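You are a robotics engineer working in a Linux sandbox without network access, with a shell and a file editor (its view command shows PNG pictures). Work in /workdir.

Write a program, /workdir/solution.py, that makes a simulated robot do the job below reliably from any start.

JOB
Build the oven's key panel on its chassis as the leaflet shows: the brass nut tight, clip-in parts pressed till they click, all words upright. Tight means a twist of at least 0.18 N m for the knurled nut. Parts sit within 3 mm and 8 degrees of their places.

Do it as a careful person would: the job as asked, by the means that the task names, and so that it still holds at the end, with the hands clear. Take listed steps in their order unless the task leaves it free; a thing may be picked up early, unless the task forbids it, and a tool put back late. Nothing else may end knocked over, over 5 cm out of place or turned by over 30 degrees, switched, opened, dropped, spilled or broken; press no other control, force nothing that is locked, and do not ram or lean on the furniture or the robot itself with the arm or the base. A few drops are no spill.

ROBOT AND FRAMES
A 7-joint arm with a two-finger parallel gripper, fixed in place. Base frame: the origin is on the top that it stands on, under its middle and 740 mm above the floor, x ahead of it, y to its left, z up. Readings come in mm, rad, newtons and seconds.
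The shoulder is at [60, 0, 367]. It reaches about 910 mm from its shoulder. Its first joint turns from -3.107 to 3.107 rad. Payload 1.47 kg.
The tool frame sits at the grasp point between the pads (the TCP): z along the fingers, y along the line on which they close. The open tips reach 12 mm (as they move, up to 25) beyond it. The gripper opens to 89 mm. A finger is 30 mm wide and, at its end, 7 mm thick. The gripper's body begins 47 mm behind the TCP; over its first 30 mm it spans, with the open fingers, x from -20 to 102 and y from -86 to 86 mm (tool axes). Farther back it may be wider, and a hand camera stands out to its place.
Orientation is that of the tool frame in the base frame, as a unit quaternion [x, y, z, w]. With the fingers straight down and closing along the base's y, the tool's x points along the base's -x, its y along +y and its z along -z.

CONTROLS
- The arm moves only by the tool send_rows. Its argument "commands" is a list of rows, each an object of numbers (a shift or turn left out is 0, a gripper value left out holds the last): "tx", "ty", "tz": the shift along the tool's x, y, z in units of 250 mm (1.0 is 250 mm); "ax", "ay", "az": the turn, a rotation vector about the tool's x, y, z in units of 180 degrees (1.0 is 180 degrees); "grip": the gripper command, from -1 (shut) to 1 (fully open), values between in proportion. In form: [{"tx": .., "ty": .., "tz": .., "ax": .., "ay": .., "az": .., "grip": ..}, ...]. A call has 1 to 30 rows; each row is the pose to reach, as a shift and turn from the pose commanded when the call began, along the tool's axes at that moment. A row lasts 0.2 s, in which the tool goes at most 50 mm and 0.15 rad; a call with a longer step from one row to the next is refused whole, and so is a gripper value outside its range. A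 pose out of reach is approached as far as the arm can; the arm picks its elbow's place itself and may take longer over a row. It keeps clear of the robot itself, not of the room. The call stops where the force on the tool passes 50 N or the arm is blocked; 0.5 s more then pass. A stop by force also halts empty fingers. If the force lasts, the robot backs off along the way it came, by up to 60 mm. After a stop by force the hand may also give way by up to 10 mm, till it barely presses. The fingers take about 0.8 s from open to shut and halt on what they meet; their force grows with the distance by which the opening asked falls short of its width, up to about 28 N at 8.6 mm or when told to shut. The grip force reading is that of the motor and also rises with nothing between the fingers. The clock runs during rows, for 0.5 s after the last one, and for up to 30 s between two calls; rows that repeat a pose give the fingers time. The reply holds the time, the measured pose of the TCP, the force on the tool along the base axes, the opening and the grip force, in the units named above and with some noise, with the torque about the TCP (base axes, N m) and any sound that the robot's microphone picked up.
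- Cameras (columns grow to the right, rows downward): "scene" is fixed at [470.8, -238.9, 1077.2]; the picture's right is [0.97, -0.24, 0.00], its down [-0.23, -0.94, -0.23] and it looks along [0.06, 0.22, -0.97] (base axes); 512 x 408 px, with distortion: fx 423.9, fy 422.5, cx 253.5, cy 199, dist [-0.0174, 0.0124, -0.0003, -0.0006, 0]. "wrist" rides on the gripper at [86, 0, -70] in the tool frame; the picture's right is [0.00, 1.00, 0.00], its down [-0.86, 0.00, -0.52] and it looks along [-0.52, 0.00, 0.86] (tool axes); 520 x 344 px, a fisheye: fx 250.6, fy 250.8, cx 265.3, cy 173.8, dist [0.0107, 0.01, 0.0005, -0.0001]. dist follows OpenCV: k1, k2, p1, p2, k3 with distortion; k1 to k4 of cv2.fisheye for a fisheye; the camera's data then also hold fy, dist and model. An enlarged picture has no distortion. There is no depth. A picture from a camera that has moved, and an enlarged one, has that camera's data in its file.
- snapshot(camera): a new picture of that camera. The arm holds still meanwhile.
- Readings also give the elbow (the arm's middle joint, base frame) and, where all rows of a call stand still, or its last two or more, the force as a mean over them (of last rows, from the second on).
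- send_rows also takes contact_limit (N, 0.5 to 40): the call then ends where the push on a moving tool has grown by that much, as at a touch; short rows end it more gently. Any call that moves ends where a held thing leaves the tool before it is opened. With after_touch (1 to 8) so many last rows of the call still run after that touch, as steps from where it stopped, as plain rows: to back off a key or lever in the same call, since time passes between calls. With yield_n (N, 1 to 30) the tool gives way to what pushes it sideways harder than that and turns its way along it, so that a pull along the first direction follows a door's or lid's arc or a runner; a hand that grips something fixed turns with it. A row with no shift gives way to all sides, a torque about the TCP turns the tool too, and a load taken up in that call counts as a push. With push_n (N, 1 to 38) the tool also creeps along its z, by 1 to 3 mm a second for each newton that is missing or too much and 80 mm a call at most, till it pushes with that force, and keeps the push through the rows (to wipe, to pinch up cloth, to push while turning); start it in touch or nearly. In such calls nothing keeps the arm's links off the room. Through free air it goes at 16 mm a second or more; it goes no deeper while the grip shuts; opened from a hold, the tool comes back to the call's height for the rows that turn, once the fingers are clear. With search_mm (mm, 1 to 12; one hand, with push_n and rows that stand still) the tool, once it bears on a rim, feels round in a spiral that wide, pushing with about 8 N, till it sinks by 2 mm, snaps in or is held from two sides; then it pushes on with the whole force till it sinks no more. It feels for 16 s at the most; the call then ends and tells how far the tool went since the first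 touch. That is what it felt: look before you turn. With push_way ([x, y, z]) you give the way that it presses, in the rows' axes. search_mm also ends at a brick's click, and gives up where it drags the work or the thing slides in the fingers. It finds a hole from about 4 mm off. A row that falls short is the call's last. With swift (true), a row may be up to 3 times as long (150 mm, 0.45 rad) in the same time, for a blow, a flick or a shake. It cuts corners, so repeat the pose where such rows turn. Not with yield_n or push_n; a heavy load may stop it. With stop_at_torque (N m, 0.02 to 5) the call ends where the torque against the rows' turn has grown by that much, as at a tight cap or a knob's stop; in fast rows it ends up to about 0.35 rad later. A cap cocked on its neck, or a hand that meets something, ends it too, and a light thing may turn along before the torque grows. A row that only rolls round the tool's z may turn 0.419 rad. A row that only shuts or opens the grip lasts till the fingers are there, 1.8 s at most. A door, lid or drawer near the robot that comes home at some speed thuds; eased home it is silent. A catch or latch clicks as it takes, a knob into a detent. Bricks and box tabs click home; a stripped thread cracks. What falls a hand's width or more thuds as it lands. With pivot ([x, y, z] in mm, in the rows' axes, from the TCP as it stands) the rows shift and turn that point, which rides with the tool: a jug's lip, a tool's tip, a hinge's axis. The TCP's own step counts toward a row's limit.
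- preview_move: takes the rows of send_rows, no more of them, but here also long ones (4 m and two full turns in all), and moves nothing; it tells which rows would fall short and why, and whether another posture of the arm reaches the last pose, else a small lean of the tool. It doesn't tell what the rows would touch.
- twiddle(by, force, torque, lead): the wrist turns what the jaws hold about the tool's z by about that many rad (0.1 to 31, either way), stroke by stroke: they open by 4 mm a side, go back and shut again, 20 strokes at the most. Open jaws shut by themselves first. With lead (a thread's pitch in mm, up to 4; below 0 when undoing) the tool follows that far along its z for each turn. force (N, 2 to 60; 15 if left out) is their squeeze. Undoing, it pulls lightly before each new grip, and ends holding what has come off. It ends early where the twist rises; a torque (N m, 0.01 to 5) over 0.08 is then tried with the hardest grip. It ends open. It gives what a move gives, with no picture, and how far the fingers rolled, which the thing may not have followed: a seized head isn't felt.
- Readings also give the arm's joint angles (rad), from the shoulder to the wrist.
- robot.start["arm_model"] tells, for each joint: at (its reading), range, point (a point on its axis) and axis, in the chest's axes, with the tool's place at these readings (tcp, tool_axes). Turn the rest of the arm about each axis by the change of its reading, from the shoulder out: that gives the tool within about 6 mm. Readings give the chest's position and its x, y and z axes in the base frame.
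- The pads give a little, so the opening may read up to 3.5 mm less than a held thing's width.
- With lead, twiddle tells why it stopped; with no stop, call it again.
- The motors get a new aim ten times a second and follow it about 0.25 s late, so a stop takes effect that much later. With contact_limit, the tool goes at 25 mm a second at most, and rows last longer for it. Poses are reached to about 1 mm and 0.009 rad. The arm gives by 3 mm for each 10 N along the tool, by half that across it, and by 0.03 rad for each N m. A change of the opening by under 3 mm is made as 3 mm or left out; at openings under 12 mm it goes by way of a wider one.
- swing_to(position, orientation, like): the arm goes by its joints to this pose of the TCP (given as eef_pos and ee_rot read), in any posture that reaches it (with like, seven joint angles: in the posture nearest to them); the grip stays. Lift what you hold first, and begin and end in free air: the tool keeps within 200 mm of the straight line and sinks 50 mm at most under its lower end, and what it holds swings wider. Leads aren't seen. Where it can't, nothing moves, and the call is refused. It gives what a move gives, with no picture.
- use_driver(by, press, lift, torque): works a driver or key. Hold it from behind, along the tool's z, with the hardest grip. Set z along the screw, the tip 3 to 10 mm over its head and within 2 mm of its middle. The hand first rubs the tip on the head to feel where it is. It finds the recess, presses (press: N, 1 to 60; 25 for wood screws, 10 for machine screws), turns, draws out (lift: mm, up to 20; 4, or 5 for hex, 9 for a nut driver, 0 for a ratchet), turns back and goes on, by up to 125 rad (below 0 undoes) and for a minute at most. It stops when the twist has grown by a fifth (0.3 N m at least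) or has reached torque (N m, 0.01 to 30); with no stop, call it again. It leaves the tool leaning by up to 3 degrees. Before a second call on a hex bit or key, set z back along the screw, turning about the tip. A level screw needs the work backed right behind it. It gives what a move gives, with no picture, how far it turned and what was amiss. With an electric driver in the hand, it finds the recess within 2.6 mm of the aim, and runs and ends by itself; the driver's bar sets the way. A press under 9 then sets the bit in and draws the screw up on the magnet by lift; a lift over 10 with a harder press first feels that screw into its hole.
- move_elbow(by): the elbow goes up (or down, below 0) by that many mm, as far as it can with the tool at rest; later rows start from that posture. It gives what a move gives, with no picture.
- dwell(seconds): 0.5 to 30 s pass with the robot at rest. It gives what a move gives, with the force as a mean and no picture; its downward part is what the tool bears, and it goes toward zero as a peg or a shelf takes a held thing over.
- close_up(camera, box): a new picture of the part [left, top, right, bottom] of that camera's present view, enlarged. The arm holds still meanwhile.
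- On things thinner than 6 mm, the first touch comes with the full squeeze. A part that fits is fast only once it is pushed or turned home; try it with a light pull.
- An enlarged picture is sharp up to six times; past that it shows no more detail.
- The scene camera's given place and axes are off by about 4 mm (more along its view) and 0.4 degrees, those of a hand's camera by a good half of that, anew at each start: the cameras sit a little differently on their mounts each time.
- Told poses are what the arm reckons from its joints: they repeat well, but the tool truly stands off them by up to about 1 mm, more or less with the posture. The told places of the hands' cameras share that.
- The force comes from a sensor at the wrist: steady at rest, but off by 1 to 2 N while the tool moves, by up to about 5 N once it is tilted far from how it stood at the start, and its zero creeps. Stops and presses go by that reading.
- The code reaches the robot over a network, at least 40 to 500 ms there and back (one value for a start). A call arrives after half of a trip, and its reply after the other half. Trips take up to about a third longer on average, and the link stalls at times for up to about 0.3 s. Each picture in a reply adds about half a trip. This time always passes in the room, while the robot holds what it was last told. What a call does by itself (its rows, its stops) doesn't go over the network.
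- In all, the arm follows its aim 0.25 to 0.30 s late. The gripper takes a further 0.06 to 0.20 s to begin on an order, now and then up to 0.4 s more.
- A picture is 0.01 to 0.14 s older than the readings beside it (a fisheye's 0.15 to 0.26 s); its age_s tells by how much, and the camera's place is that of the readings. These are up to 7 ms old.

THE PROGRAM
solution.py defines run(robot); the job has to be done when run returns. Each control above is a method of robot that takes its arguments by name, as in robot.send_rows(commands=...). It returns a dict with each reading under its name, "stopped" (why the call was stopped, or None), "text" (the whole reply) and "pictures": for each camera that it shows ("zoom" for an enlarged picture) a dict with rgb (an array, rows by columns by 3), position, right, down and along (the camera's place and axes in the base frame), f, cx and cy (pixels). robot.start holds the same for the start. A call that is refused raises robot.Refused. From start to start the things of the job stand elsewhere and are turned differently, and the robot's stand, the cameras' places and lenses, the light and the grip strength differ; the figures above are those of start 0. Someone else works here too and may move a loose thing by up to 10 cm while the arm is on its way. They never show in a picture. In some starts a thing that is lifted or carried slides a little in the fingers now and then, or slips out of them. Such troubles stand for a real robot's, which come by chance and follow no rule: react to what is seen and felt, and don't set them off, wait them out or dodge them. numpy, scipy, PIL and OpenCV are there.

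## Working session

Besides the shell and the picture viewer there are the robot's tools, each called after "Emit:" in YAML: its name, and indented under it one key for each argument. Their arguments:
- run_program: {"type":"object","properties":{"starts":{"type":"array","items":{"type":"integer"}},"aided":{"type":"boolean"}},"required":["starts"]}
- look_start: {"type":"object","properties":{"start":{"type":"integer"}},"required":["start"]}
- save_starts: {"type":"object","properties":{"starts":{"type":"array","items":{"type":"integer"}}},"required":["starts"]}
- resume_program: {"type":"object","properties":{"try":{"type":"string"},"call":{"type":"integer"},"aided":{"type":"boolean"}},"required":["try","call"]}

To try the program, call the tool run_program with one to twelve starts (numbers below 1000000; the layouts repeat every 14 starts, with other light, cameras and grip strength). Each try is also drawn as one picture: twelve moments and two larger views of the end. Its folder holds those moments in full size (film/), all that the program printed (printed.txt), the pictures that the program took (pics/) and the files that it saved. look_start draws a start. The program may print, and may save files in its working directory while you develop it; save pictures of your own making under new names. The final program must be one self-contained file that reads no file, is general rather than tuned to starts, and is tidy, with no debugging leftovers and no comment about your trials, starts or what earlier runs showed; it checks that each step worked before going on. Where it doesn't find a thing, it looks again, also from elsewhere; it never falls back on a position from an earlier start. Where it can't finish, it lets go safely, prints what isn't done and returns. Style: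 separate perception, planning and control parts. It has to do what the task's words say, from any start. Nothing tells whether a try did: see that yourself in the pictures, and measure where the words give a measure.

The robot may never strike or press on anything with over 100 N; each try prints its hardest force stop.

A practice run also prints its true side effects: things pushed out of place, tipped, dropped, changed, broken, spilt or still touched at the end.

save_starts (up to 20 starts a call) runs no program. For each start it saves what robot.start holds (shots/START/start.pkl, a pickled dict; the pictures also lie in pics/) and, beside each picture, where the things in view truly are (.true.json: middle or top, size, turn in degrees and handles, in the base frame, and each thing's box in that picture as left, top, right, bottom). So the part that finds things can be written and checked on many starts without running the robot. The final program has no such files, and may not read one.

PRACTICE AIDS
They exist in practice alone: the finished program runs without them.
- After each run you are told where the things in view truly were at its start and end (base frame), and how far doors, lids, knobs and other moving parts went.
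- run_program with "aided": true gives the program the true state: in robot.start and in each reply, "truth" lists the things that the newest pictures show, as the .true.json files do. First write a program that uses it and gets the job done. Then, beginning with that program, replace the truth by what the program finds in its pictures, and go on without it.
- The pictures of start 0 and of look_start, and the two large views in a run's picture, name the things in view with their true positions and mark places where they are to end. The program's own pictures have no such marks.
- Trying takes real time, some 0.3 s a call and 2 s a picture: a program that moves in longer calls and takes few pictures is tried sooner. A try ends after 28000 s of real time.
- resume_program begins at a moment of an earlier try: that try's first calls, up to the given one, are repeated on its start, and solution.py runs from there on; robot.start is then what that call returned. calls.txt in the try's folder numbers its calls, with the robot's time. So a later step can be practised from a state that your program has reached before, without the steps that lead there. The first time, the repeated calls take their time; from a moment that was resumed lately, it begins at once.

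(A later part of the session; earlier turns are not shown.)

```bash
cd /workdir; cat src/30_view.py src/32_fit.py src/34_find.py src/36_track.py
```

```text
# =============================================================================
# Perception: pictures and the fitting of shapes to them
# =============================================================================

def grain_of(image, blur):
    """Where an image has edges and how they run: (cos, sin) of twice the normal's angle, spread by blur."""
    dx, dy = (cv2.Sobel(image, cv2.CV_32F, order, 1 - order, scale=0.125) for order in (1, 0))
    grain = np.dstack([(dx * dx - dy * dy).sum(2), 2 * (dx * dy).sum(2)])
    power = np.linalg.norm(grain, axis=2, keepdims=True)
    grain *= np.sqrt(power) / (power + 0.01) / (np.sqrt(power) + 0.25)
    return cv2.GaussianBlur(grain, (0, 0), blur) * max(1.0, 0.6 * blur)


class View:
    """A picture with its camera's pose in the base frame, and the fingers that are in it as (shape, pose) pairs."""

    def __init__(self, picture, correction=np.eye(4), hand=()):
        self.rgb = np.asarray(picture["rgb"], np.float32)
        self.told = np.eye(4)
        self.told[:3, :3] = Rotation.from_matrix(np.c_[picture["right"], picture["down"], picture["along"]]).as_matrix()
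        self.told[:3, 3] = picture["position"]
        self.pose = self.told @ correction
        self.focal = np.array([picture["f"], picture.get("fy", picture["f"])], float)
        self.centre = np.array([picture["cx"], picture["cy"]], float)
        self.model, self.dist = picture.get("model"), picture.get("dist")
        self.size = np.array(self.rgb.shape[1::-1])
        self.shade = np.sqrt(self.rgb + 12.0)
        self.hand, self.grain_cache = list(hand), {}

    def grain(self, blur):
        if blur not in self.grain_cache:
            self.grain_cache[blur] = grain_of(cv2.GaussianBlur(self.shade, (0, 0), 0.8), blur)
        return self.grain_cache[blur]

    def pixels(self, points):
        """Pixels of points given in the camera's frame."""
        xy, depth = points[..., :2], points[..., 2:]
        if self.model == "fisheye":
            radius = np.maximum(np.linalg.norm(xy, axis=-1, keepdims=True), 1e-9)
            angle = np.arctan2(radius, depth)
            xy = xy / radius * angle * (1 + sum(k * angle ** (2 * i + 2) for i, k in enumerate(self.dist)))
        else:
            xy = xy / np.maximum(depth, 1e-3)
            if self.model == "radial":
                square = np.minimum((xy ** 2).sum(-1, keepdims=True), 1.0)
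                xy = xy * (1 + self.dist[0] * square + self.dist[1] * square ** 2)
        return xy * self.focal + self.centre

    def project(self, points):
        return self.pixels(apply(inverse(self.pose), points))

    def pixels_per_mm(self, point):
        return self.focal[0] / max(apply(inverse(self.pose), point)[2], 1.0)

    def shows(self, pixels, border=4):
        return ((pixels > border) & (pixels < self.size - 1 - border)).all(-1)

    def sample(self, pixels, image=None):
        image = self.rgb if image is None else image
        grid = np.asarray(pixels, np.float32).reshape(-1, pixels.shape[-2], 2)
        values = cv2.remap(image, grid, None, cv2.INTER_LINEAR, borderMode=cv2.BORDER_REPLICATE)
        return values.reshape(pixels.shape[:-1] + image.shape[2:])

    def flat(self, plane, xs, ys, image=None):
        """The picture as it falls on the plane z = 0 of a pose, with a row for each y, and where it has pixels."""
        x, y = np.meshgrid(xs, ys)
        pixels = self.project(apply(plane, np.dstack([x, y, 0 * x])))
        return self.sample(pixels, image), self.shows(pixels, 1)

    def edge_pixels(self, edges, in_camera):
        """Middles, half spans and outward normals of edge pieces in the picture."""
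        middle = self.pixels(apply(in_camera, edges.points))
        span = self.pixels(apply(in_camera, edges.points + edges.span)) - middle
        normal = unit(span[:, ::-1] * (1, -1))
        outward = self.pixels(apply(in_camera, edges.points + 0.3 * edges.out)) - middle
        return middle, span, normal * np.where((normal * outward).sum(1) < 0, -1.0, 1.0)[:, None]


class Matches:
    """For each edge piece, the few steps in colour that the picture shows across it."""

    def __init__(self, view, edges, in_camera, reach):
        self.view, self.edges = view, edges
        self.middle, span, self.normal = view.edge_pixels(edges, in_camera)
        across = np.arange(-np.ceil(reach) - 3, np.ceil(reach) + 3.1, 0.5)
        grid = (self.middle[:, None, None] + np.linspace(-1, 1, 7)[None, :, None, None] * span[:, None, None]
                + across[None, None, :, None] * self.normal[:, None, None])
        slope = ndimage.gaussian_filter1d(view.sample(grid, view.shade).mean(1), 1.8, axis=1, order=1) * 2
        strength = np.linalg.norm(slope, axis=2)
        strength *= slope.sum(2) * edges.tone[:, None] <= 0
        before, here, after = strength[:, :-2], strength[:, 1:-1], strength[:, 2:]
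        peak = (here > before) & (here >= after) & (np.abs(across[1:-1]) <= reach)
        place = across[1:-1] + 0.25 * (after - before) / np.maximum(2 * here - before - after, 1e-6)
        best = np.argsort(-here * peak, axis=1)[:, :3]
        self.offset = np.take_along_axis(place, best, 1)
        self.strength = np.take_along_axis(here * peak, best, 1)

    def misses(self, in_camera, points=None):
        """How far each piece lies from where it was sought, along its normal, in pixels."""
        points = self.edges.points if points is None else points
        return ((self.view.pixels(apply(in_camera, points)) - self.middle) * self.normal).sum(1)


@dataclass
class Fit:
    pose: np.ndarray
    score: float     # share of the edges in sight that the picture bears out
    seen: float      # share of the edges facing the camera that are in sight


def edges_in_sight(shape, T, view, covers=(), margin=1.0):
    """The edges of a shape at pose T that the view shows, and their share; covers are (shape, pose) pairs."""
    edges = shape.seen_from(apply(inverse(T), view.pose[:3, 3]))
    points = apply(T, edges.points)
    keep = view.shows(view.project(points))
    for cover, place in [*covers, *view.hand]:
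        back = inverse(place)
        keep &= ~cover.hides(apply(back, points), apply(back, view.pose[:3, 3]), margin)
    return edges.pick(keep), edges.weight[keep].sum() / max(edges.weight.sum(), 1e-9)


def solve_edges(sights, place, slack, rounds):
    """Gauss-Newton on values that place(values, index) turns into a shape's pose in each camera.

    sights(values) gives (view, edges) pairs, slack is the prior's deviation for each value, and
    rounds lists (reach, spread) in pixels. Returns the values and the share of edges that agree.
    """
    slack = np.array(slack, float)
    values, score = np.zeros(len(slack)), 0.0
    for reach, spread in rounds:
        found = [(index, Matches(view, edges, place(values, index), reach))
                 for index, (view, edges) in enumerate(sights(values)) if len(edges.points) > 5]
        if not found:
            return values, 0.0
        misses = lambda v: np.concatenate([matches.misses(place(v, index)) for index, matches in found])
        start = misses(values)
        slopes = np.stack([(misses(values + step) - start) * 1e3 for step in np.diag(slack) * 1e-3], 1)
        offset = np.concatenate([matches.offset for _, matches in found])
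        strength = np.concatenate([matches.strength for _, matches in found])
        weight = np.concatenate([matches.edges.weight for _, matches in found])
        clear = strength ** 2 / (strength ** 2 + 0.15 ** 2)
        change, rows = np.zeros(len(slack)), np.arange(len(start))
        for _ in range(6):
            close = 1 / (1 + ((offset - (start + slopes @ change)[:, None]) / spread) ** 2) ** 2
            best = np.argmax(np.sqrt(strength) * clear * close, axis=1)
            trust = weight * (clear * close)[rows, best]
            normal = slopes.T @ (slopes * trust[:, None]) + np.eye(len(slack))
            change = np.linalg.solve(normal, slopes.T @ (trust * (offset[rows, best] - start)) - values / slack)
        values, score = values + change * slack, trust.sum() / weight.sum()
    return values, score


def refine(shape, views, guess, slack, covers=(), rounds=((8, 4), (5, 2), (3, 1.5))):
    """Fit a shape's pose; slack is how far it may shift along and turn about its own axes.

    Of several views each may be off a little, as the arm's told poses are.
    """
    at = lambda values: guess @ pose(values[:3], values[3:6])
    cameras, several = [inverse(view.pose) for view in views], len(views) > 1
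    off = lambda values, index: (*values[6 + 2 * index:8 + 2 * index], 0) if several else 0
    values, score = solve_edges(lambda v: [(view, edges_in_sight(shape, at(v), view, covers)[0]) for view in views],
                                lambda v, index: shifted(cameras[index] @ at(v), off(v, index)),
                                [*slack] + [0.25, 0.25] * len(views) * several, rounds)
    return Fit(at(values), score, max(edges_in_sight(shape, at(values), view, covers)[1] for view in views))


def agreements(shape, view, guess, shifts, blur, covers=()):
    """How well a shape's edges lie along the picture's, for each shift of a guessed pose; blur is in pixels."""
    camera = inverse(view.pose)
    edges, _ = edges_in_sight(shape, guess, view, covers)
    if len(edges.points) < 6:
        return np.zeros(len(shifts))
    edges = edges.pick(np.unique(np.linspace(0, len(edges.points) - 1, 90).astype(int)))
    x, y = view.edge_pixels(edges, camera @ guess)[2].T
    pixels = view.pixels(np.float32(apply(camera @ guess, edges.points)) + np.float32(shifts @ camera[:3, :3].T)[:, None])
    grain = view.sample(pixels, view.grain(blur))
    return np.maximum(grain[..., 0] * (x * x - y * y) + grain[..., 1] * 2 * x * y, 0) @ edges.weight / edges.weight.sum()


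def search(shape, view, guesses, shifts, blur, covers=(), count=1):
    """The best few of the guessed poses, each tried at all the shifts (base frame)."""
    scores = np.array([agreements(shape, view, guess, shifts, blur, covers) for guess in guesses])
    best = []
    while len(best) < count and (not best or scores.max() > 0):
        i, j = np.unravel_index(np.argmax(scores), scores.shape)
        best.append(shifted(guesses[i], shifts[j]))
        scores[:, np.linalg.norm(shifts - shifts[j], axis=1) < 4] = 0
    return best


def grid(reach, step, axes=((1, 0, 0), (0, 1, 0))):
    """Shifts that fill a disc in the plane of two axes."""
    line = np.arange(-np.floor(reach / step), np.floor(reach / step) + 1) * step
    flat = np.array(list(itertools.product(line, line)))
    return flat[np.linalg.norm(flat, axis=1) <= reach] @ np.array(axes, float)


def calibrate(shape, views, guess):
    """Where the hand camera truly sits and where the chassis is, from views taken at several headings."""
    slack = [3, 3, 3, 0.006, 0.006, 0.006, 10, 10, 0.02, 0.002, 0.002, 0.05] + [0.2, 0.2, 0.2] * len(views)
    mount = lambda v: pose(v[:3], v[3:6])
    at = lambda v: guess @ pose(v[6:9], v[9:12])
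    camera = lambda v, index: shifted(views[index].told @ mount(v), v[12 + 3 * index:15 + 3 * index])

    def sights(values):
        for index, view in enumerate(views):
            view.pose = camera(values, index)
            yield view, edges_in_sight(shape, at(values), view)[0]

    values, score = solve_edges(sights, lambda v, index: inverse(camera(v, index)) @ at(v), slack,
                                ((22, 14), (16, 8), (10, 4), (5, 2), (3, 1.5)))
    return mount(values), Fit(at(values), score, 1.0)


ON_TABLE = (4, 4, 0.5, 0.002, 0.002, 0.08)


def find_chassis(shape, view):
    """The chassis in a wide view, found by its dark plate between two strips of wood."""
    xs, ys = np.arange(250, 800, 3.0), np.arange(-520, 480, 3.0)
    flat, shown = view.flat(flat_pose(0, 0, 13), xs, ys)
    warmth = (flat[..., 0] - flat[..., 2]) / (flat.sum(2) + 60) * shown
    x, y = np.meshgrid(*[np.arange(-53, 54) * 3.0] * 2)
    best = []
    for yaw in np.radians(np.arange(-90, 90, 5)):
        across, along = np.abs(x * np.cos(yaw) + y * np.sin(yaw)), np.abs(y * np.cos(yaw) - x * np.sin(yaw))
        strips = (across > 50) & (across < 69) & (along < 138)
        others = (across < 85) & (along < 152) & ~strips
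        match = cv2.filter2D(warmth, -1, strips / strips.sum() - others / others.sum())
        row, column = np.unravel_index(np.argmax(match), match.shape)
        best.append((match[row, column], xs[column], ys[row], yaw))
    _, x, y, yaw = max(best)
    fits = []
    for flip in (0, np.pi):
        guesses = [flat_pose(x, y, PLATE_HEIGHT, yaw + flip + turn) for turn in np.radians(np.arange(-6, 7, 1.5))]
        for guess in search(shape, view, guesses, grid(80, 2.0), 1.0, count=4):
            fits.append(refine(shape, [view], guess, ON_TABLE, rounds=((3, 2), (2, 1))))
    best = max(fits, key=lambda fit: fit.score * fit.seen)
    return Fit(flat_pose(*best.pose[:2, 3], PLATE_HEIGHT, yaw_of(best.pose)), best.score, best.seen)


def find_sheet(sheet, view, chassis, covers):
    """The leaflet or the key card, which lean back on the table behind the chassis."""
    shape, middle, reach, angle = sheet
    x, y, _ = apply(chassis, (*middle, 0))
    turns = yaw_of(chassis) + np.radians(np.arange(-angle, angle + 1, 3))
    rough = search(shape, view, [flat_pose(x, y, 0, turn) @ SHEET_LEAN for turn in turns], grid(reach, 6), 2.5, covers, 6)
    fits = []
    for guess in rough:
        guesses = [flat_pose(*guess[:3, 3], yaw_of(guess) + turn) @ SHEET_LEAN for turn in np.radians(np.arange(-3, 4))]
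        guess = search(shape, view, guesses, grid(10, 2), 1.0, covers)[0]
        fits.append(refine(shape, [view], guess, (3, 2, 2, 0.02, 0.02, 0.01), covers, ((3, 2), (2, 1.5))))
    return max(fits, key=lambda fit: fit.score * min(2 * fit.seen, 1))


def silhouette(view, shape, place, grow=0.0):
    """The pixels that a shape's solids cover."""
    mask = np.zeros(view.rgb.shape[:2], np.uint8)
    camera = inverse(view.pose) @ place
    for low, high in shape.boxes:
        points = apply(camera, list(itertools.product(*np.linspace(low - grow, high + grow, 7).T)))
        points = points[points[:, 2] > 0.2 * np.linalg.norm(points, axis=1)]
        if len(points) > 2:
            cv2.fillConvexPoly(mask, cv2.convexHull(view.pixels(points).astype(np.int32)), 1)
    return mask


def table_colour(view, chassis):
    """The table's colour beside the chassis."""
    flat, shown = view.flat(chassis @ pose((0, 0, -PLATE_HEIGHT)), np.arange(85, 300, 3.0), np.arange(-130, 130, 3.0))
    return np.median(flat[shown], axis=0)


def table_edge(view, chassis):
    """Where the table ends in front of the chassis, as a y of the chassis' frame."""
    ys = np.arange(-420.0, -145.0)
    flat, shown = view.flat(chassis @ pose((0, 0, -PLATE_HEIGHT)), np.arange(-100, 200, 4.0), ys, view.shade)
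    steps = np.linalg.norm(ndimage.gaussian_filter1d(flat, 2.0, axis=0, order=1), axis=2) * shown
    return ys[np.argmax(np.median(steps, axis=1))]


def colour_misses(part, colours, table, steps):
    """How far colours are from a part's own, given that light and glare vary."""
    seen, best = colours / table, np.inf
    glare = np.linspace(0, 2, steps).reshape((-1,) + (1,) * seen.ndim)
    for gain in np.geomspace(0.35, 2.6, steps):
        miss = np.minimum(np.hypot(gain * np.array(part.colour), glare), 250 / table) - seen
        miss = 2.5 * np.linalg.norm(miss, axis=-1) / (seen.mean(-1) + 0.5) + 0.18 * glare[..., 0]
        best = np.minimum(best, miss.min(0) + 0.25 * np.log(gain) ** 2)
    return best


def surface_miss(part, view, place, table):
    """How unlike the part the picture is where it is posed: in colour, and for a spring in the glint of its coils."""
    pixels = view.project(apply(place, part.body.outline(-1.9, part.body.deck - 0.5, 1.5)))
    pixels = pixels[view.shows(pixels)]
    if len(pixels) < 6:
        return 0.5
    miss = 0.6 * max(float(colour_misses(part, np.median(view.sample(pixels), axis=0), table, 32)) - 0.12, 0)
    if part.body.coiled:
        scale, grey = view.pixels_per_mm(place[:3, 3]), view.shade.mean(2)
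        detail = cv2.GaussianBlur(grey, (0, 0), max(0.25 * scale, 0.7)) - cv2.GaussianBlur(grey, (0, 0), 0.8 * scale)
        inside = np.concatenate([part.body.outline(grow, z) for grow in (-3.5, -2, -0.7) for z in (4.5, 9, 13)])
        miss += 0.3 * (0.7 - min(np.percentile(np.abs(view.sample(view.project(apply(place, inside)), detail)), 30) / 0.12, 1))
    return miss


def mark_match(mark, view, place, height):
    """How well a mark at some height on a part matches the picture as it is posed, and turned by half a turn."""
    rows, columns = mark.shape
    xs, ys = ((np.arange(count + 8) - (count + 7) / 2) / MARK_SCALE for count in (columns, rows))
    flat = view.flat(place @ pose(height * UP), xs, ys)[0].mean(2)
    flat -= cv2.GaussianBlur(flat, (0, 0), 3 * MARK_SCALE)
    mark = cv2.GaussianBlur(mark, (0, 0), 0.3 * MARK_SCALE)
    mark -= cv2.GaussianBlur(mark, (0, 0), 3 * MARK_SCALE)
    contrast = flat[6:-6, 6:-6].std()
    return [cv2.matchTemplate(np.ascontiguousarray(image), mark, cv2.TM_CCOEFF_NORMED).max() * contrast / np.hypot(contrast, 2.0)
            for image in (flat, flat[::-1, ::-1])]


@dataclass
class Sighting:
    part: Part
    pose: np.ndarray
    quality: float    # about 0.7 for a good sight of the right part, under 0.35 for a wrong one
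    legible: bool     # its print, if it has one, was read

    @property
    def sure(self):
        return self.legible and self.quality > 0.45


def judge(part, view, fit, table):
    """Whether a fitted shape is this part, with its pose turned the way its print reads."""
    quality = fit.score * min(1.0, fit.seen / 0.8) - surface_miss(part, view, fit.pose, table)
    if part.mark is None:
        return Sighting(part, fit.pose, quality, True)
    upright, turned = mark_match(part.mark, view, fit.pose, part.body.size[2])
    legible = max(upright, turned) > 0.58 and (abs(upright - turned) > 0.15 or not part.worded)
    place = fit.pose @ flat_pose(0, 0, 0, np.pi) if legible and part.worded and turned > upright else fit.pose
    return Sighting(part, place, quality + 0.3 * (min(max(upright, turned), 0.7) - 0.6), legible)


def disc(radius):
    return cv2.getStructuringElement(cv2.MORPH_ELLIPSE, (2 * radius + 1,) * 2)


def things_on_table(view, xs, ys, table, covers):
    """A map of what differs from the table, less the known things."""
    plane = flat_pose(0, 0, 8)
    known = sum(silhouette(view, shape, place, 1.0) for shape, place in covers + view.hand).astype(np.float32)
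    flat, shown = view.flat(plane, xs, ys, cv2.GaussianBlur(view.rgb, (0, 0), 1.0))
    known = (view.flat(plane, xs, ys, known)[0] > 0) | ~shown
    sharp = np.linalg.norm(view.flat(plane, xs, ys, view.grain(0.5))[0], axis=2)
    light = (flat / table).mean(2)
    tint = np.linalg.norm(flat / table - light[..., None], axis=2) / (light + 0.1)
    bare = (tint < 0.12) & (light > 0.55) & (sharp < 0.25)
    things = cv2.morphologyEx((~bare & ~known).astype(np.uint8), cv2.MORPH_CLOSE, disc(2))
    holes, _ = ndimage.label(things == 0)
    things[np.bincount(holes.ravel())[holes] < 2000] = 1
    return cv2.morphologyEx(things * ~known, cv2.MORPH_OPEN, disc(2))


def find_parts(view, parts, scene, covers, region):
    """All that the view shows of these parts, standing on the table within a region (x0, y0, x1, y1)."""
    xs, ys, table = np.arange(region[0], region[2], 1.0), np.arange(region[1], region[3], 1.0), scene.table
    things = things_on_table(view, xs, ys, table, covers)
    on_table = scene.from_edge(np.dstack([*np.meshgrid(xs, ys), np.zeros(things.shape)])) > 6
    sightings = []
    for body in sorted({part.body for part in parts}, key=lambda body: -body.size[0] * body.size[1]):
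        room = (cv2.distanceTransform(things, cv2.DIST_L2, 5) > 0.3 * body.size[1]) & on_table
        labels, count = ndimage.label(room)
        step = 1 if body.size[0] < 15 else 2
        turns = [0.0] if body.round else np.arange(0, np.pi, min(5.0 / body.size[0], 0.2))
        for label in range(1, count + 1):
            rows, columns = np.nonzero(labels[::step, ::step] == label)
            if not 0 < len(rows) < 8000:
                continue
            spots = np.c_[xs[::step][columns], ys[::step][rows], 0 * rows]
            middle = spots.mean(0)
            guesses = [flat_pose(*middle, turn) for turn in turns]
            for guess in search(body.shape, view, guesses, spots - middle, step, covers, 2 + len(rows) * step ** 2 // 500):
                fit = refine(body.shape, [view], guess, ON_TABLE, covers, ((4, 2), (3, 1.5), (2, 1)))
                seen = [judge(part, view, fit, table) for part in parts if part.body is body]
                sightings += [sighting for sighting in seen if sighting.quality > 0.25]
                if max(sighting.quality for sighting in seen) > (0.52 if body.size[0] > 30 else 0.65):
                    outline = apply(fit.pose, body.outline(-1.0))[:, :2] - region[:2]
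                    cv2.fillConvexPoly(things, cv2.convexHull(outline.astype(np.int32)), 0)
    return sightings


def overlap(body, place, other, its_place):
    """Whether two standing bodies claim the same piece of table."""
    def reaches_into(a, A, b, B):
        local = apply(inverse(B) @ A, np.r_[a.outline(-3.0), [(0, 0, 0)]])[:, :2]
        half = np.array(b.size[:2]) / 2
        return (np.linalg.norm(local, axis=1) < half[0] if b.round else (np.abs(local) < half).all(1)).any()
    return reaches_into(body, place, other, its_place) or reaches_into(other, its_place, body, place)


def assign(sightings):
    """One sighting for each part, the surest first; a small thing inside a large one is part of that."""
    rank = lambda sighting: sighting.quality + 0.1 * np.log(sighting.part.body.size[0] / 20) + 0.1 * sighting.legible
    chosen = {}
    for new in sorted(sightings, key=rank, reverse=True):
        if new.part not in chosen and not any(overlap(new.part.body, new.pose, old.part.body, old.pose) for old in chosen.values()):
            chosen[new.part] = new
    return chosen


def sight_standing(kin, view, guess, table, covers, reach=10.0):
    """A closer sight of what stands upright within reach of the guessed pose, which is one of a few parts of the same build."""
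    body, scale = kin[0].body, view.pixels_per_mm(guess[:3, 3])
    step = max(reach / 9, 1.5 / scale)
    turned = [guess @ flat_pose(0, 0, 0, turn) for turn in np.radians((0,) if body.round else np.arange(-9, 10, 3))]
    starts = [guess] + search(body.shape, view, turned, grid(reach, step), round(0.7 * step * scale), covers, 3)
    sightings = []
    for start, spread in itertools.product(starts, (3, 6)):
        fit = refine(body.shape, [view], start, (2, 2, 0.2, 0.002, 0.002, 0.05), covers,
                     ((max(4, 1.2 * step * scale), spread), (spread + 1, 2), (3, 1.5)))
        fit.pose = flat_pose(*fit.pose[:2, 3], guess[2, 3], yaw_of(fit.pose))
        sightings += [judge(part, view, fit, table) for part in kin]
    return max(sightings, key=lambda sighting: sighting.quality)


def has_slid(body, place, before, after):
    """Whether a held body has moved in the fingers between two views of the hand camera; its place is that in the first."""
    hand = before.hand[0]
    eye, middle, across = before.pose[:3, 3], apply(place, (0, 0, body.size[2] / 2)), hand[1][:3, 1]
    plane, along = pose(middle), unit(middle - eye)
    plane[:3, :3] = np.c_[across, np.cross(along, across), along]
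    xs, ys = (np.arange(-half, half, 0.2) for half in (body.size[1] / 2 + 1, (body.size[0] + body.size[2]) / 2 + 8))
    beyond = 2 * apply(plane, [(x, y, 0) for y in ys for x in xs]) - eye
    covered = lambda shape, T, margin: shape.hides(apply(inverse(T), beyond), apply(inverse(T), eye), margin)
    rows, columns = np.nonzero((covered(body.solid, place, 0.5) & ~covered(*hand, 0.8)).reshape(len(ys), len(xs)))
    steps = []
    for view in (before, after):
        flat = view.flat(view.pose @ inverse(before.pose) @ plane, xs, ys, view.shade)[0]
        slope = np.linalg.norm(ndimage.gaussian_filter(flat, (1.2, 2.5, 0), order=(1, 0, 0)), axis=2)
        steps.append(slope / (slope + 0.08))
    shifts = np.arange(-40, 41)
    likeness = np.array([np.corrcoef(steps[0][rows, columns], steps[1][np.clip(rows + by, 0, len(ys) - 1), columns])[0, 1]
                         for by in shifts])
    return likeness[np.abs(shifts) <= 2].max() < max(likeness.max() - 0.08, 0.12)
```

```bash
cd /workdir; cat src/39_scene.py src/70_arm.py src/72_survey.py
```

```text
@dataclass
class Scene:
    """What is known of the bench."""
    chassis: np.ndarray
    table: np.ndarray                              # its colour
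    edge: float                                    # its front edge, as a y of the chassis' frame
    fixtures: list                                 # (shape, pose) of what is never moved
    loose: dict = field(default_factory=dict)      # poses of the parts on the table
    fitted: list = field(default_factory=list)     # the parts on the chassis

    def things(self, but=None, fixtures=True):
        parts = {**self.loose, **{part: self.seat(part) for part in self.fitted}}
        return ([(CHASSIS, self.chassis)] + self.fixtures * fixtures
                + [(part.body.solid, place) for part, place in parts.items() if part is not but])

    def neighbours(self, part, within):
        """The loose parts that stand near a loose part, the nearest first."""
        points = apply(self.loose[part], part.body.skin())
        gaps = {other: other.body.solid.gap(apply(inverse(place), points)).min()
                for other, place in self.loose.items() if other is not part}
        return sorted((other for other in gaps if gaps[other] < within), key=gaps.get)

    def from_edge(self, points):
        """How far points lie inside the table's front edge."""
        return apply(inverse(self.chassis), points)[..., 1] - self.edge

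    def assembly(self):
        """The chassis and the parts on it as one shape."""
        shape = Shape().add(CHASSIS, (0, 0, 0))
        for part in self.fitted:
            shape.add(part.body.shape, part.seat)
        return shape

    def seat(self, part):
        return self.chassis @ flat_pose(*part.seat, part.turn)

    def over_seat(self, part, place):
        """How far a part at a pose is above its home, if it is over its place and the right way round; else None."""
        body, offset = part.body, inverse(self.seat(part)) @ part.body.tidied(place)
        turn = 0.0 if body.round else wrap(yaw_of(offset), np.pi * (1 + part.worded))
        x, y, z = apply(offset, body.centre) - body.centre
        return z if offset[2, 2] > 0.98 and abs(turn) < 0.12 and np.hypot(x, y) < 2.8 and z > -2.5 else None

    def in_guides(self, part):
        """Whether a loose part is on its place and needs a push at the most."""
        height = self.over_seat(part, self.loose[part])
        return height is not None and height < (part.body.guided + 0.5 if part.joint == "clip" else 2.0)

    def mark_fitted(self, part):
        del self.loose[part]
        self.fitted.append(part)


# =============================================================================
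# Control: the arm
# =============================================================================

class Setback(Exception):
    """A step did not go as planned; it may be tried again."""


class Impasse(Exception):
    """The job can't be taken further."""


class Arm:
    """The robot's controls, with a record of the commanded pose that rows start from."""

    # How far the tool gives for each newton, along the axes outward from the robot, sideways and up.
    GIVE = np.array([[0.64, 0, 0.28], [0, 0.6, 0], [0.28, 0, 0.53]])

    def __init__(self, robot):
        self.robot, self.reading = robot, robot.start
        self.kinematics = Kinematics(robot.start)
        self.aim = self.tool
        self.lens = View(robot.start["pictures"]["wrist"])
        self.mount = inverse(self.tool) @ self.lens.told
        self.correction = np.eye(4)
        self.tare = np.zeros(3)
        self.heard = []    # sounds since this was last cleared
        self.pops = 0      # how often a clip was heard to come open

    @property
    def tool(self):
        return pose(self.reading["eef_pos"], Rotation.from_quat(self.reading["ee_rot"]).as_rotvec())

    @property
    def opening(self):
        return self.reading["opening"]

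    @property
    def joints(self):
        return np.array(self.reading["joint angles"])

    @property
    def force(self):
        return np.array(self.reading["wrist_force"]) - self.tare

    def call(self, control, **arguments):
        try:
            reply = getattr(self.robot, control)(**arguments)
        except self.robot.Refused as refusal:
            raise Setback(f"{control} was refused: {refusal}") from None
        if "eef_pos" in reply:
            self.reading = reply
        sounds = re.findall(r"\w+", " ".join(re.findall(r"heard: (.*)", reply["text"])))
        self.heard += sounds
        self.pops += sounds.count("pop")
        return reply

    def poses(self, goals, step):
        """Poses that lead in short straight steps from the commanded one through the goals."""
        for here, goal in zip((self.aim, *goals), goals):
            change = inverse(here) @ goal
            shift, turn = change[:3, 3], turn_of(change)
            count = int(max(1, np.ceil(np.linalg.norm(shift) / step), np.ceil(np.linalg.norm(turn) / 0.14)))
            yield from (here @ pose(shift * k / count, turn * k / count) for k in range(1, count + 1))

    def row(self, goal, opening):
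        change = inverse(self.aim) @ goal
        row = dict(zip(("tx", "ty", "tz", "ax", "ay", "az"), np.r_[change[:3, 3] / 250, turn_of(change) / np.pi].tolist()))
        return row if opening is None else dict(row, grip=float(np.clip(2 * opening / FULL_OPENING - 1, -1, 1)))

    def move(self, *goals, opening=None, step=45.0, hold=0, **options):
        """Go through the goals, or stay, while the jaws go to an opening; returns whether the tool got there."""
        poses = list(self.poses(goals or (self.aim,), step))
        poses += poses[-1:] * hold
        for first in range(0, len(poses), 30):
            some = poses[first:first + 30]
            reply = self.call("send_rows", commands=[self.row(goal, opening) for goal in some], **options)
            if reply["stopped"] or "out of reach" in reply["text"]:
                self.aim = self.tool
                return False
            self.aim = some[-1]
        return True

    def feel(self, goal):
        """Go slowly towards a pose; returns whether the tool touched something on the way."""
        self.tare = np.array(self.reading["wrist_force"])
        return not self.move(goal, step=2.0, contact_limit=4)

    def press(self, force):
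        """Bear straight down on what the tool touches with about this force, and with none sideways."""
        x, y = self.tool[:2, 3] - self.kinematics.points[0, :2]
        axes = flat_pose(0, 0, 0, np.arctan2(y, x))[:3, :3]
        self.move(shifted(self.aim, axes @ self.GIVE @ axes.T @ (self.force - force * UP)), step=1.6, hold=1)

    def swing(self, joints):
        """Go by the joints, in a straight line; in shorter legs or by rows where the robot refuses the whole way."""
        for _ in range(12):
            start = self.joints
            whole = np.abs(joints - start).max()
            shares = [1.0] + [share for share in (0.5, 0.25, 0.7, 0.35, 0.12) if whole > 0.4]
            gone = next((share for share in shares if self.leg(start + share * (joints - start))), None)
            if gone is None:
                gone = min(0.4 / whole, 1.0)
                if not self.move(*self.kinematics.forward(np.linspace(start, start + gone * (joints - start), 6))[0][1:], step=25):
                    break
            if gone == 1.0:
                return
        raise Setback("the arm found no way there")

    def leg(self, joints):
        """One swing; returns False where the robot refuses it."""
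        goal = self.kinematics.forward(joints[None])[0][0]
        try:
            reply = self.call("swing_to", position=goal[:3, 3].tolist(), like=joints.tolist(),
                              orientation=Rotation.from_matrix(goal[:3, :3]).as_quat().tolist())
        except Setback:
            return False
        self.aim = self.tool if reply["stopped"] else goal
        if reply["stopped"]:
            raise Setback(f"the arm was stopped on its way: {reply['stopped']}")
        return True

    def camera_at(self, position, yaw, pitch):
        """The tool pose that puts the hand camera at a place; the angles are in degrees."""
        turn = tool_pose((0, 0, 0), np.radians(yaw), np.radians(pitch))
        return shifted(turn, np.array(position) - apply(turn, self.mount[:3, 3]))

    def camera_on(self, point, distance, yaw, pitch):
        """The tool pose that aims the hand camera at a point."""
        along = (self.camera_at(point, yaw, pitch) @ self.mount)[:3, 2]
        return self.camera_at(point - distance * along, yaw, pitch)

    def rest(self):
        self.call("dwell", seconds=0.5)

    def look(self, points=None):
        """A picture from the hand camera: the whole view, or an enlargement that holds these points."""
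        if points is None:
            picture = self.call("snapshot", camera="wrist")["pictures"]["wrist"]
        else:
            pixels = self.lens.pixels(apply(inverse(self.tool @ self.mount @ self.correction), points))
            middle, half = (pixels.max(0) + pixels.min(0)) / 2, np.maximum(np.ptp(pixels, axis=0) / 2, 40)
            middle = np.clip(middle, 20, self.lens.size - 20)
            box = np.r_[np.maximum(middle - half, 0), np.minimum(middle + half, self.lens.size - 1)]
            picture = self.call("close_up", camera="wrist", box=[int(value) for value in np.round(box)])["pictures"]["zoom"]
        return View(picture, self.correction, [(finger_shape(self.opening), self.tool)])


class Surveyor:
    """Moves the hand camera about and keeps the scene up to date."""

    def __init__(self, arm, parts):
        self.arm, self.parts = arm, parts
        self.scene = self.planner = None
        self.last_seen = {}    # poses of the parts before they were looked for anew

    @property
    def wanted(self):
        return [part for part in self.parts if not self.scene or part not in self.scene.fitted]

    def travel(self, joints, held=None, hold=None):
        """Swing to joint angles by a way that is clear of all that is known."""
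        load = apply(inverse(hold), held.body.skin()) if held else ()
        way = self.planner.route(self.arm.joints, joints, self.arm.opening, self.scene.things(held), load)
        if way is None:
            raise Setback("no clear way was found")
        for stop in way:
            self.arm.swing(stop)

    def go(self, tool):
        """Take the empty hand to a pose and let it settle; returns whether it can get there."""
        joints, within = self.arm.kinematics.solve(tool)
        if not within[0] or (self.planner and self.planner.arm_room(joints, self.arm.opening, self.scene.things())[0] < 8):
            return False
        self.travel(joints[0]) if self.planner else self.arm.swing(joints[0])
        self.arm.rest()
        return True

    def find_bench(self):
        """Find the chassis and the two sheets from high above, and calibrate the hand camera on the chassis."""
        arm = self.arm
        arm.move(shifted(arm.aim, 80 * UP), opening=FULL_OPENING)
        for x, y in ((600, -20), (560, 180), (560, -220), (700, 0)):
            if self.go(arm.camera_at((x, y, 480), 0, 12)):
                overview = arm.look()
                chassis = find_chassis(CHASSIS, overview)
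                if chassis.score * chassis.seen > 0.35:
                    break
        else:
            raise Impasse("the chassis was not found")
        self.go(arm.camera_at(apply(chassis.pose, (100, 60, 425)), np.degrees(yaw_of(chassis.pose)) + 90, 35))
        behind = arm.look()
        self.scene = Scene(chassis.pose, table_colour(overview, chassis.pose), table_edge(overview, chassis.pose),
                           self.fixtures(behind, chassis.pose))
        self.planner = Planner(arm.kinematics, self.scene)
        views = []
        for yaw, y in ((90, 50), (150, 0), (0, 90), (-90, -60), (0, -90)):
            if self.go(chassis.pose @ tool_pose((0, y, 90), np.radians(yaw))):
                views.append(arm.look(apply(chassis.pose, [(x, np.clip(y + by, -135, 135), 0) for x in (-50, 50) for by in (-70, 70)])))
        arm.correction, fit = calibrate(CHASSIS, views, chassis.pose)
        behind.pose = behind.told @ arm.correction
        self.scene.chassis, self.scene.fixtures = fit.pose, self.fixtures(behind, fit.pose)

    @staticmethod
    def fixtures(view, chassis):
        return [(ROBOT_STAND, np.eye(4))] + [(sheet[0], find_sheet(sheet, view, chassis, []).pose) for sheet in SHEETS]

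    def scan(self, region, parts):
        """Sightings of parts that stand in a region (x0, y0, x1, y1) of the table."""
        x0, y0, x1, y1 = region
        view = self.arm.look(np.array([(x, y, 0) for x in (x0, x1) for y in (y0, y1)]))
        covers = [(CHASSIS, self.scene.chassis)] + self.scene.fixtures
        return find_parts(view, parts, self.scene, covers, (x0 - 40, y0 - 40, x1 + 40, y1 + 40))

    def survey(self, asides=(0, 90, -90)):
        """Look the whole table over for the parts that are not fitted yet; again from the sides while one is in doubt."""
        wanted, y, sightings = self.wanted, self.scene.chassis[1, 3], []
        self.arm.move(opening=FULL_OPENING)
        for aside in asides:
            for camera_x, x0, x1, pitch in ((330, 60, 340, 0), (420, 270, 550, 15), (640, 480, 760, 15), (800, 690, 970, 20)):
                if self.go(self.arm.camera_at((camera_x, y + aside, 450), 0, pitch)):
                    sightings += self.scan((x0, y - 270, x1, y + 30), wanted) + self.scan((x0, y - 10, x1, y + 290), wanted)
            found = assign(sightings)
            if all(part in found and found[part].sure for part in wanted):
                break
        self.last_seen.update(self.scene.loose)
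        self.scene.loose = {part: sighting.pose for part, sighting in found.items()}
        return found

    def scan_round(self, part, point):
        """A sighting of a part that stands on the table not far from a point, or None."""
        x, y, _ = point
        if not self.go(self.arm.camera_at((np.clip(x + 60, 330, 800), y, 420), 0, 18 if x > 300 else 0)):
            return None
        known = [Sighting(other, place, 0.6, True) for other, place in self.scene.loose.items() if other.body is part.body]
        return assign(known + self.scan((x - 130, y - 130, x + 130, y + 130), [part, *self.scene.loose])).get(part)

    def hunt(self, part, point, reach=60):
        """A sighting of a part that lies any way round near a point, from views on up to four sides, or None."""
        point, margin, views = np.r_[point[:2], 18.0], 0.3 * max(part.body.size), []
        for side in (-90, 0, 90, 180):
            for pitch, turn in itertools.product((-6, 10, 24, 45), (0, 25, -25)):
                if self.go(self.arm.camera_on(point, 215, side + turn, pitch)):
                    views.append(self.arm.look(point + grid(72 + margin, 12)))
                    break
        if len(views) < 2:
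            return None
        sighting = find_fallen(part, views, point, reach + margin, self.scene)
        centre = apply(sighting.pose, part.body.centre)
        if reach > 25 and sighting.quality > 0.25 and np.linalg.norm((centre - point)[:2]) > (55 if sighting.quality > 0.7 else 25):
            return self.hunt(part, centre, 25) or sighting
        return sighting

    def searches(self, part, last, fallen):
        """Ever wider looks for a part: round its last place, all over the table, and on the chassis."""
        standing = lambda sighting: sighting if sighting and sighting.sure else None
        if last is not None:
            if not fallen:
                yield standing(self.scan_round(part, last[:3, 3]))
            yield self.hunt(part, last[:3, 3])
        seen = self.survey((0, 90)).get(part)
        if seen:
            yield self.hunt(part, seen.pose[:3, 3], 25) if fallen or not seen.sure else seen
        around = [] if last is None else [last[:3, 3] + 100 * heading(turn) for turn in np.arange(6) * np.pi / 3]
        for point in around + [apply(self.scene.chassis, (0, y, 0)) for y in (-85, 0, 85)]:
            yield self.hunt(part, point)

    def look_for(self, part, fallen):
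        """Find a part again that is not where it was; returns whether its print was read."""
        last = self.last_seen[part] = self.scene.loose.pop(part, self.last_seen.get(part))
        best = None
        self.arm.move(opening=FULL_OPENING)
        for sighting in self.searches(part, last, fallen):
            best = sighting if sighting and (not best or sighting.quality > best.quality) else best
            if best and best.quality > 0.5:
                break
        if not best or best.quality < 0.33:
            raise Impasse(f"the {part.name} was not found")
        # The nut's two ends look alike: it is taken to lie the way round that it was left.
        other_way = part.joint == "thread" and last is not None and last[:3, 2] @ best.pose[:3, 2] < -0.5
        self.scene.loose[part] = best.pose @ part.body.flip if other_way else best.pose
        return best.legible
```

```bash
cd /workdir; cat src/74_fit.py
```

```text
class Fitter:
    """Takes one part to its place."""

    NEAR = 27.0     # how far short of a grasp the hand stops for a look
    HOVER = 9.0     # how far above its guides a part is held for a look
    TRUST = (0.3, 1.0, 0.0)    # in that look: little along the camera's slant, fully across it
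    TRIES = 24      # how often a part may be taken, set down or sought
    # Where a part is tried, in mm from its place, while it stands on the rim of its guides.
    SIDESTEPS = ((0, 0), (1.3, 0), (-1.3, 0), (0, 1.1), (0, -1.1), (2.6, 0), (-2.6, 0))

    def __init__(self, arm, surveyor):
        self.arm, self.surveyor, self.scene, self.planner = arm, surveyor, surveyor.scene, surveyor.planner
        self.grasp = None        # of the part in the hand
        self.as_taken = None     # its place and a view of it as the jaws shut
        self.doubt = None        # "moved", "fallen" or "blocked", where the part has to be looked into
        self.read = False        # its print was read when it was last looked for
        self.tight = False       # the nut has taken its torque
        self.failed = []         # tool poses of the grasps that were tried on it in vain
        self.pops = arm.pops     # those that have been seen to
        self.spare = 0.8         # the least room that the fingers must have round it

    def persist(self, part, step, tries):
        """Repeat a step, starting over after a setback, till it says that it is done; returns whether it did."""
        for _ in range(tries):
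            try:
                if step(self, part):
                    return True
            except Setback as setback:
                print(f"{part.name}: {setback}")
                if self.grasp and not self.holds():
                    self.release(part, self.arm.tool @ inverse(self.grasp.hold), "fallen")
                self.withdraw(part)
        if self.holds():
            self.give_up(part)
        return False

    def fit(self, part):
        if not self.persist(part, Fitter.advance, self.TRIES):
            raise Impasse(f"the {part.name} could not be fitted")
        if not self.persist(part, Fitter.secure, 4):
            raise Impasse(f"a clip at the {part.name} does not hold")

    def advance(self, part):
        """Do the next thing that a part needs; returns whether it is fitted."""
        if self.grasp:
            self.set_down(part)
        elif self.doubt == "blocked":
            self.make_room(part)
        elif self.doubt or part not in self.scene.loose:
            self.look_for(part)
        elif self.scene.in_guides(part) and (part.joint != "thread" or self.tight):
            self.finish(part)
        elif self.take(part) and self.grasp.direct:
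            self.insert(part, self.line_up(part))
        return part in self.scene.fitted

    def put_aside(self, part):
        """Do the next thing that takes a part to a free spot; returns whether it is there."""
        if self.doubt:
            self.look_for(part)
        elif self.grasp or self.take(part):
            self.set_down(part)
            return True
        return False

    def look_for(self, part):
        self.read, self.doubt = self.surveyor.look_for(part, self.doubt in ("fallen", "blocked")), None

    def make_room(self, part):
        """Where a part can't be got at: see what stands round it now and move that aside, or do with less room."""
        scene, place = self.scene, self.scene.loose[part]
        self.surveyor.survey()
        scene.loose[part], self.doubt = place, "fallen"
        for other in scene.neighbours(part, 35):
            if Fitter(self.arm, self.surveyor).persist(other, Fitter.put_aside, 4):
                return
        self.spare = max(self.spare - 0.65, -0.5)

    def holds(self):
        return self.grasp is not None and self.grasp.widths[0] - 4 < self.arm.opening < self.grasp.widths[1] + 1.5

    def check_hold(self):
        if not self.holds():
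            raise Setback("it slipped out of the fingers")

    def release(self, part, place, doubt=None):
        """Note that a part is out of the hand, and about where."""
        self.grasp, self.scene.loose[part], self.doubt, self.read = None, place, doubt, False

    def withdraw(self, part):
        """Take a low hand straight up, or back along the fingers where that has more room."""
        arm, things = self.arm, self.scene.things(part)
        if arm.tool[2, 3] < 125:
            ways = (shifted(arm.aim, STANDOFF * UP), backed(arm.aim, STANDOFF))
            arm.move(max(ways, key=lambda tool: self.planner.hand_room(tool, arm.opening, things, (0,))), step=20)

    def give_up(self, part):
        """Free the hand: on a free spot if it can, or else on what is under it."""
        try:
            self.set_down(part)
        except Setback:
            self.arm.feel(shifted(self.arm.aim, (12 - self.arm.tool[2, 3]) * UP))
            self.arm.move(opening=min(self.arm.opening + RELEASE, FULL_OPENING))

    def sight(self, part):
        """A close look at a part that stands on the table; where it is another of its build, the two trade places."""
        scene, guess = self.scene, self.scene.loose[part]
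        view = self.arm.look(apply(guess, part.body.corners(14)))
        kin = [part] + [other for other in self.surveyor.wanted if other.body is part.body and other is not part]
        sighting = sight_standing(kin, view, guess, scene.table, scene.things(part))
        if sighting.quality < 0.3:
            self.doubt = "moved"
            raise Setback("it is not where it was seen")
        if not (sighting.legible or self.read):
            self.doubt = "fallen"
            raise Setback("its print can't be read")
        if sighting.part is not part:
            scene.loose[part] = scene.loose.get(sighting.part, guess)
        scene.loose[sighting.part] = sighting.pose
        return sighting.part is part

    def take(self, part):
        """Pick a part up; returns False where a close look shows that it has to be reached in another way."""
        arm, biases = self.arm, [(tool, 6.0) for tool in self.failed]
        grasp = planned = self.planner.grasp(part, arm.joints, biases, self.spare)
        if planned is None:
            self.doubt = "blocked"
            raise Setback("no way to take it was found")
        self.failed.append(planned.tool)
        if planned.opening < arm.opening - 3:
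            arm.move(opening=planned.opening)
        self.surveyor.travel(planned.joints)
        arm.move(backed(planned.tool, self.NEAR), opening=planned.opening, hold=2)
        if stands(planned.place):
            grasp = self.sight(part) and self.planner.grasp(part, arm.joints, biases + [(planned.tool, -4.0)], self.spare)
        taken = bool(grasp) and angle_between(planned.tool, grasp.tool) < 0.3
        if taken:
            self.close_on(part, grasp)
        else:
            arm.move(backed(planned.tool, STANDOFF), step=25)
        self.failed.pop()
        return taken

    def close_on(self, part, grasp):
        """Go the last stretch to a grasp, shut the jaws and lift the part a little."""
        arm = self.arm
        if arm.move(backed(grasp.tool, self.NEAR - 2), grasp.tool, opening=grasp.opening, step=5, contact_limit=5):
            arm.move(opening=0)
            self.grasp = grasp
        if not self.holds():
            arm.move(opening=grasp.opening)
            doubts = ("blocked", None if stands(grasp.place) else "fallen", "fallen")
            self.release(part, grasp.place, doubts[len(self.failed) % 3])
            raise Setback("the jaws did not get it")
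        del self.scene.loose[part]
        if stands(grasp.place):
            grasp.hold = settled(inverse(grasp.place) @ arm.tool)
        if grasp.direct:
            place = arm.tool @ inverse(grasp.hold)
            self.as_taken = (place, arm.look(apply(place, part.body.corners(8))))
        arm.move(shifted(arm.aim, 15 * UP), step=8)
        self.check_hold()

    def carry(self, part, goal):
        """Take the held part to a pose: low, so that it would not fall far, or by a swing where there is no such way."""
        arm, hold = self.arm, self.grasp.hold
        for _ in range(2):
            path = self.planner.carry(part, self.grasp, arm.joints, arm.aim @ inverse(hold), goal)
            arrived = path is not None and arm.move(path[0], *path[:-1], path[-2], path[-1], hold=2)
            if path is not None and not self.holds():
                stop = np.argmin(np.linalg.norm(path[:, :3, 3] - arm.tool[:3, 3], axis=1))
                self.release(part, path[max(stop - 2, 0)] @ inverse(hold), "fallen")
            self.check_hold()
            if arrived:
                return
            self.withdraw(part)
            self.check_hold()
        self.surveyor.travel(self.planner.reachable([backed(goal @ hold, -CARRY_HEIGHT)])[0][0], part, hold)
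        arm.move(goal @ hold, step=20, hold=2)
        self.check_hold()

    def set_down(self, part):
        """Put the held part on a free spot of the table, upright or a quarter turn nearer to that."""
        arm, grasp, blocked = self.arm, self.grasp, []
        for spot in self.planner.rest_spots(part, grasp, (arm.aim @ inverse(grasp.hold))[:3, 3] * (1, 1, 0)):
            if any(np.linalg.norm(spot[:3, 3] - point) < 50 for point in blocked):
                continue
            let_go, lying = (spot @ place for place in grasp.landing)
            self.carry(part, shifted(let_go, CARRY_HEIGHT * UP))
            arm.feel(shifted(let_go @ grasp.hold, -8 * UP))
            self.check_hold()
            if self.height(let_go) < 13:
                arm.move(opening=grasp.parting)
                self.release(part, lying, None if stands(grasp.place) else "fallen")
                arm.move(backed(arm.aim, STANDOFF), step=25)
                return
            blocked.append(spot[:3, 3])
            arm.move(shifted(arm.aim, 15 * UP))
        raise Setback("no free spot was found to set it down")

    def line_up(self, part):
        """Hold a part over its place, see that it sits in the fingers as it did, and return where its home is."""
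        arm, scene, seat = self.arm, self.scene, self.scene.seat(part)
        self.carry(part, shifted(seat, (part.body.entry + self.HOVER) * UP))
        held = arm.tool @ inverse(self.grasp.hold)
        view = arm.look(np.r_[apply(held, part.body.corners(8)), apply(seat, part.body.corners(22))])
        if has_slid(part.body, *self.as_taken, view):
            raise Setback("it slid in the fingers")
        fit = refine(scene.assembly(), [view], scene.chassis, (0.7, 0.7, 0.1, 0.001, 0.001, 0.001), [(part.body.solid, held)])
        offset = (inverse(seat) @ fit.pose @ inverse(scene.chassis) @ seat)[:3, 3]
        return seat @ pose(np.clip(offset * self.TRUST, -1.0, 1.0))

    def height(self, home):
        """How far the held part is above its home, if it has not slid."""
        return (self.arm.tool @ inverse(self.grasp.hold))[2, 3] - home[2, 3]

    def enter(self, part, home):
        """Lower the held part into its guides with a light push."""
        arm, body = self.arm, part.body
        for x, y in self.SIDESTEPS:
            tool = home @ flat_pose(x, y) @ self.grasp.hold
            arm.move(shifted(tool, (body.entry + 4) * UP), step=5)
            arm.feel(shifted(tool, -3 * UP))
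            for _ in range(8):
                before = self.height(home)
                self.check_hold()
                arm.press(7)
                if self.height(home) < body.guided:
                    return
                if before - self.height(home) < 0.5:
                    break
            arm.press(0)
        raise Setback("it did not go into its guides")

    def click(self, forces):
        """Press harder step by step; returns whether the clip was heard."""
        for force in forces:
            if "snap" not in self.arm.heard:
                self.arm.press(force)
        return "snap" in self.arm.heard

    def let_go(self, part, home):
        arm, tool = self.arm, home @ self.grasp.hold
        arm.press(2)
        arm.move(opening=self.grasp.widths[0] + RELEASE)
        self.release(part, home, "fallen")
        arm.move(shifted(arm.aim, 10 * UP), shifted(tool, 45 * UP), step=15, hold=1)

    def prodding(self, part):
        """The tool pose with the shut finger tips on a part that is home."""
        height, turn = part.body.prod
        return self.scene.chassis @ flat_pose(*part.seat) @ tool_pose((0, 0, height + tip_reach(0)), turn)

    def prod(self, part):
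        """Press a part that stands in its guides with the shut finger tips, till it clicks or is felt to be home."""
        arm, tool = self.arm, self.prodding(part)
        arm.heard.clear()
        arm.move(shifted(tool, 45 * UP), shifted(tool, 16 * UP), opening=0, step=12)
        arm.feel(shifted(tool, -4 * UP))
        arm.press(15)
        clicked = self.click((27, 38, 38))
        arm.press(4)
        level = arm.tool[2, 3] - tool[2, 3]
        arm.move(shifted(tool, 45 * UP), step=15)
        if not clicked and abs(level) > 1.8:
            raise Setback("it did not click")

    def screw(self, part, home):
        """Run the nut down its thread and tighten it."""
        arm, tool = self.arm, home @ self.grasp.hold
        for _ in range(3):
            if arm.force[2] < 3.5:
                arm.press(7)
        start = self.height(home)
        arm.press(2)
        if start < 3:
            self.grasp.hold, self.grasp.landing = part.body.flip @ self.grasp.hold, (part.body.flip, part.body.flip)
            raise Setback("it does not take the thread this way up")
        turned, tight = 0.0, False
        for _ in range(6):
            reply = arm.call("twiddle", by=19.0, force=15, torque=NUT_TORQUE, lead=THREAD_PITCH)
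            turned += reply["fingers rolled"]
            arm.aim, tight = arm.tool, "torque" in (reply["stopped"] or "")
            height = start - THREAD_PITCH * turned / (2 * np.pi)
            if tight:
                break
            arm.move(tool_pose(tool[:3, 3] + (max(height, 0) + 0.5) * UP, yaw_of(arm.tool)))
        if tight and height > 2.5:
            arm.call("twiddle", by=-min(turned + 7, 31), force=40, lead=-THREAD_PITCH)
            arm.aim = arm.tool
            raise Setback("it bound on the thread")
        self.release(part, home, "fallen")
        arm.move(shifted(arm.aim, 45 * UP), step=15, hold=1)
        if not tight:
            raise Setback("it did not come tight")
        self.tight = True

    def insert(self, part, home):
        self.arm.heard.clear()
        self.enter(part, home)
        if part.joint == "thread":
            self.screw(part, home)
        else:
            clicked = part.joint == "rest" or self.click((14, 19, 23, 23))
            self.let_go(part, home)
            if not clicked:
                self.prod(part)
        self.confirm(part)

    def confirm(self, part):
        """See that a part that was let go is on its place."""
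        scene, seat = self.scene, self.scene.seat(part)
        view = self.arm.look(apply(seat, part.body.corners(16)))
        fit = refine(part.body.shape, [view], seat, (0.7, 0.7, 0.3, 0.005, 0.005, 0.01), scene.things(part))
        if fit.score < 0.36 or np.linalg.norm((fit.pose - seat)[:3, 3]) > 2.5:
            raise Setback("it is not seen on its place")
        scene.mark_fitted(part)
        self.arm.move(shifted(self.arm.aim, 30 * UP))

    def finish(self, part):
        """Make sure of a part that was found in its guides."""
        if part.joint == "clip":
            self.doubt = "fallen"
            self.surveyor.travel(self.planner.reachable([self.prodding(part)])[0][0])
            self.prod(part)
            self.withdraw(part)
        self.scene.mark_fitted(part)

    def secure(self, part):
        """Where a clip came open, press the part and those round it home again; returns whether all is shut."""
        pops = self.arm.pops
        for other in self.scene.fitted * (pops > self.pops):
            tool, near = self.prodding(other), np.linalg.norm(np.subtract(other.seat, part.seat)) < 45
            if near and other.joint == "clip" and self.planner.hand_room(tool, 0, self.scene.things(other), (0,)) > 0:
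                self.surveyor.travel(self.planner.reachable([tool])[0][0])
                self.prod(other)
        self.pops = pops
        return self.arm.pops == pops


def run(robot):
    arm = Arm(robot)
    surveyor = Surveyor(arm, leaflet_steps())
    try:
        surveyor.find_bench()
        surveyor.survey()
        for part in surveyor.wanted:
            Fitter(arm, surveyor).fit(part)
    except (Setback, Impasse) as reason:
        print(f"Stopped: {reason}")
    arm.move(shifted(arm.aim, max(200 - arm.tool[2, 3], 5) * UP))
    left = [part.name for part in surveyor.wanted]
    print("Not done: " + ", ".join(left) if left else "The key panel is built.")
```

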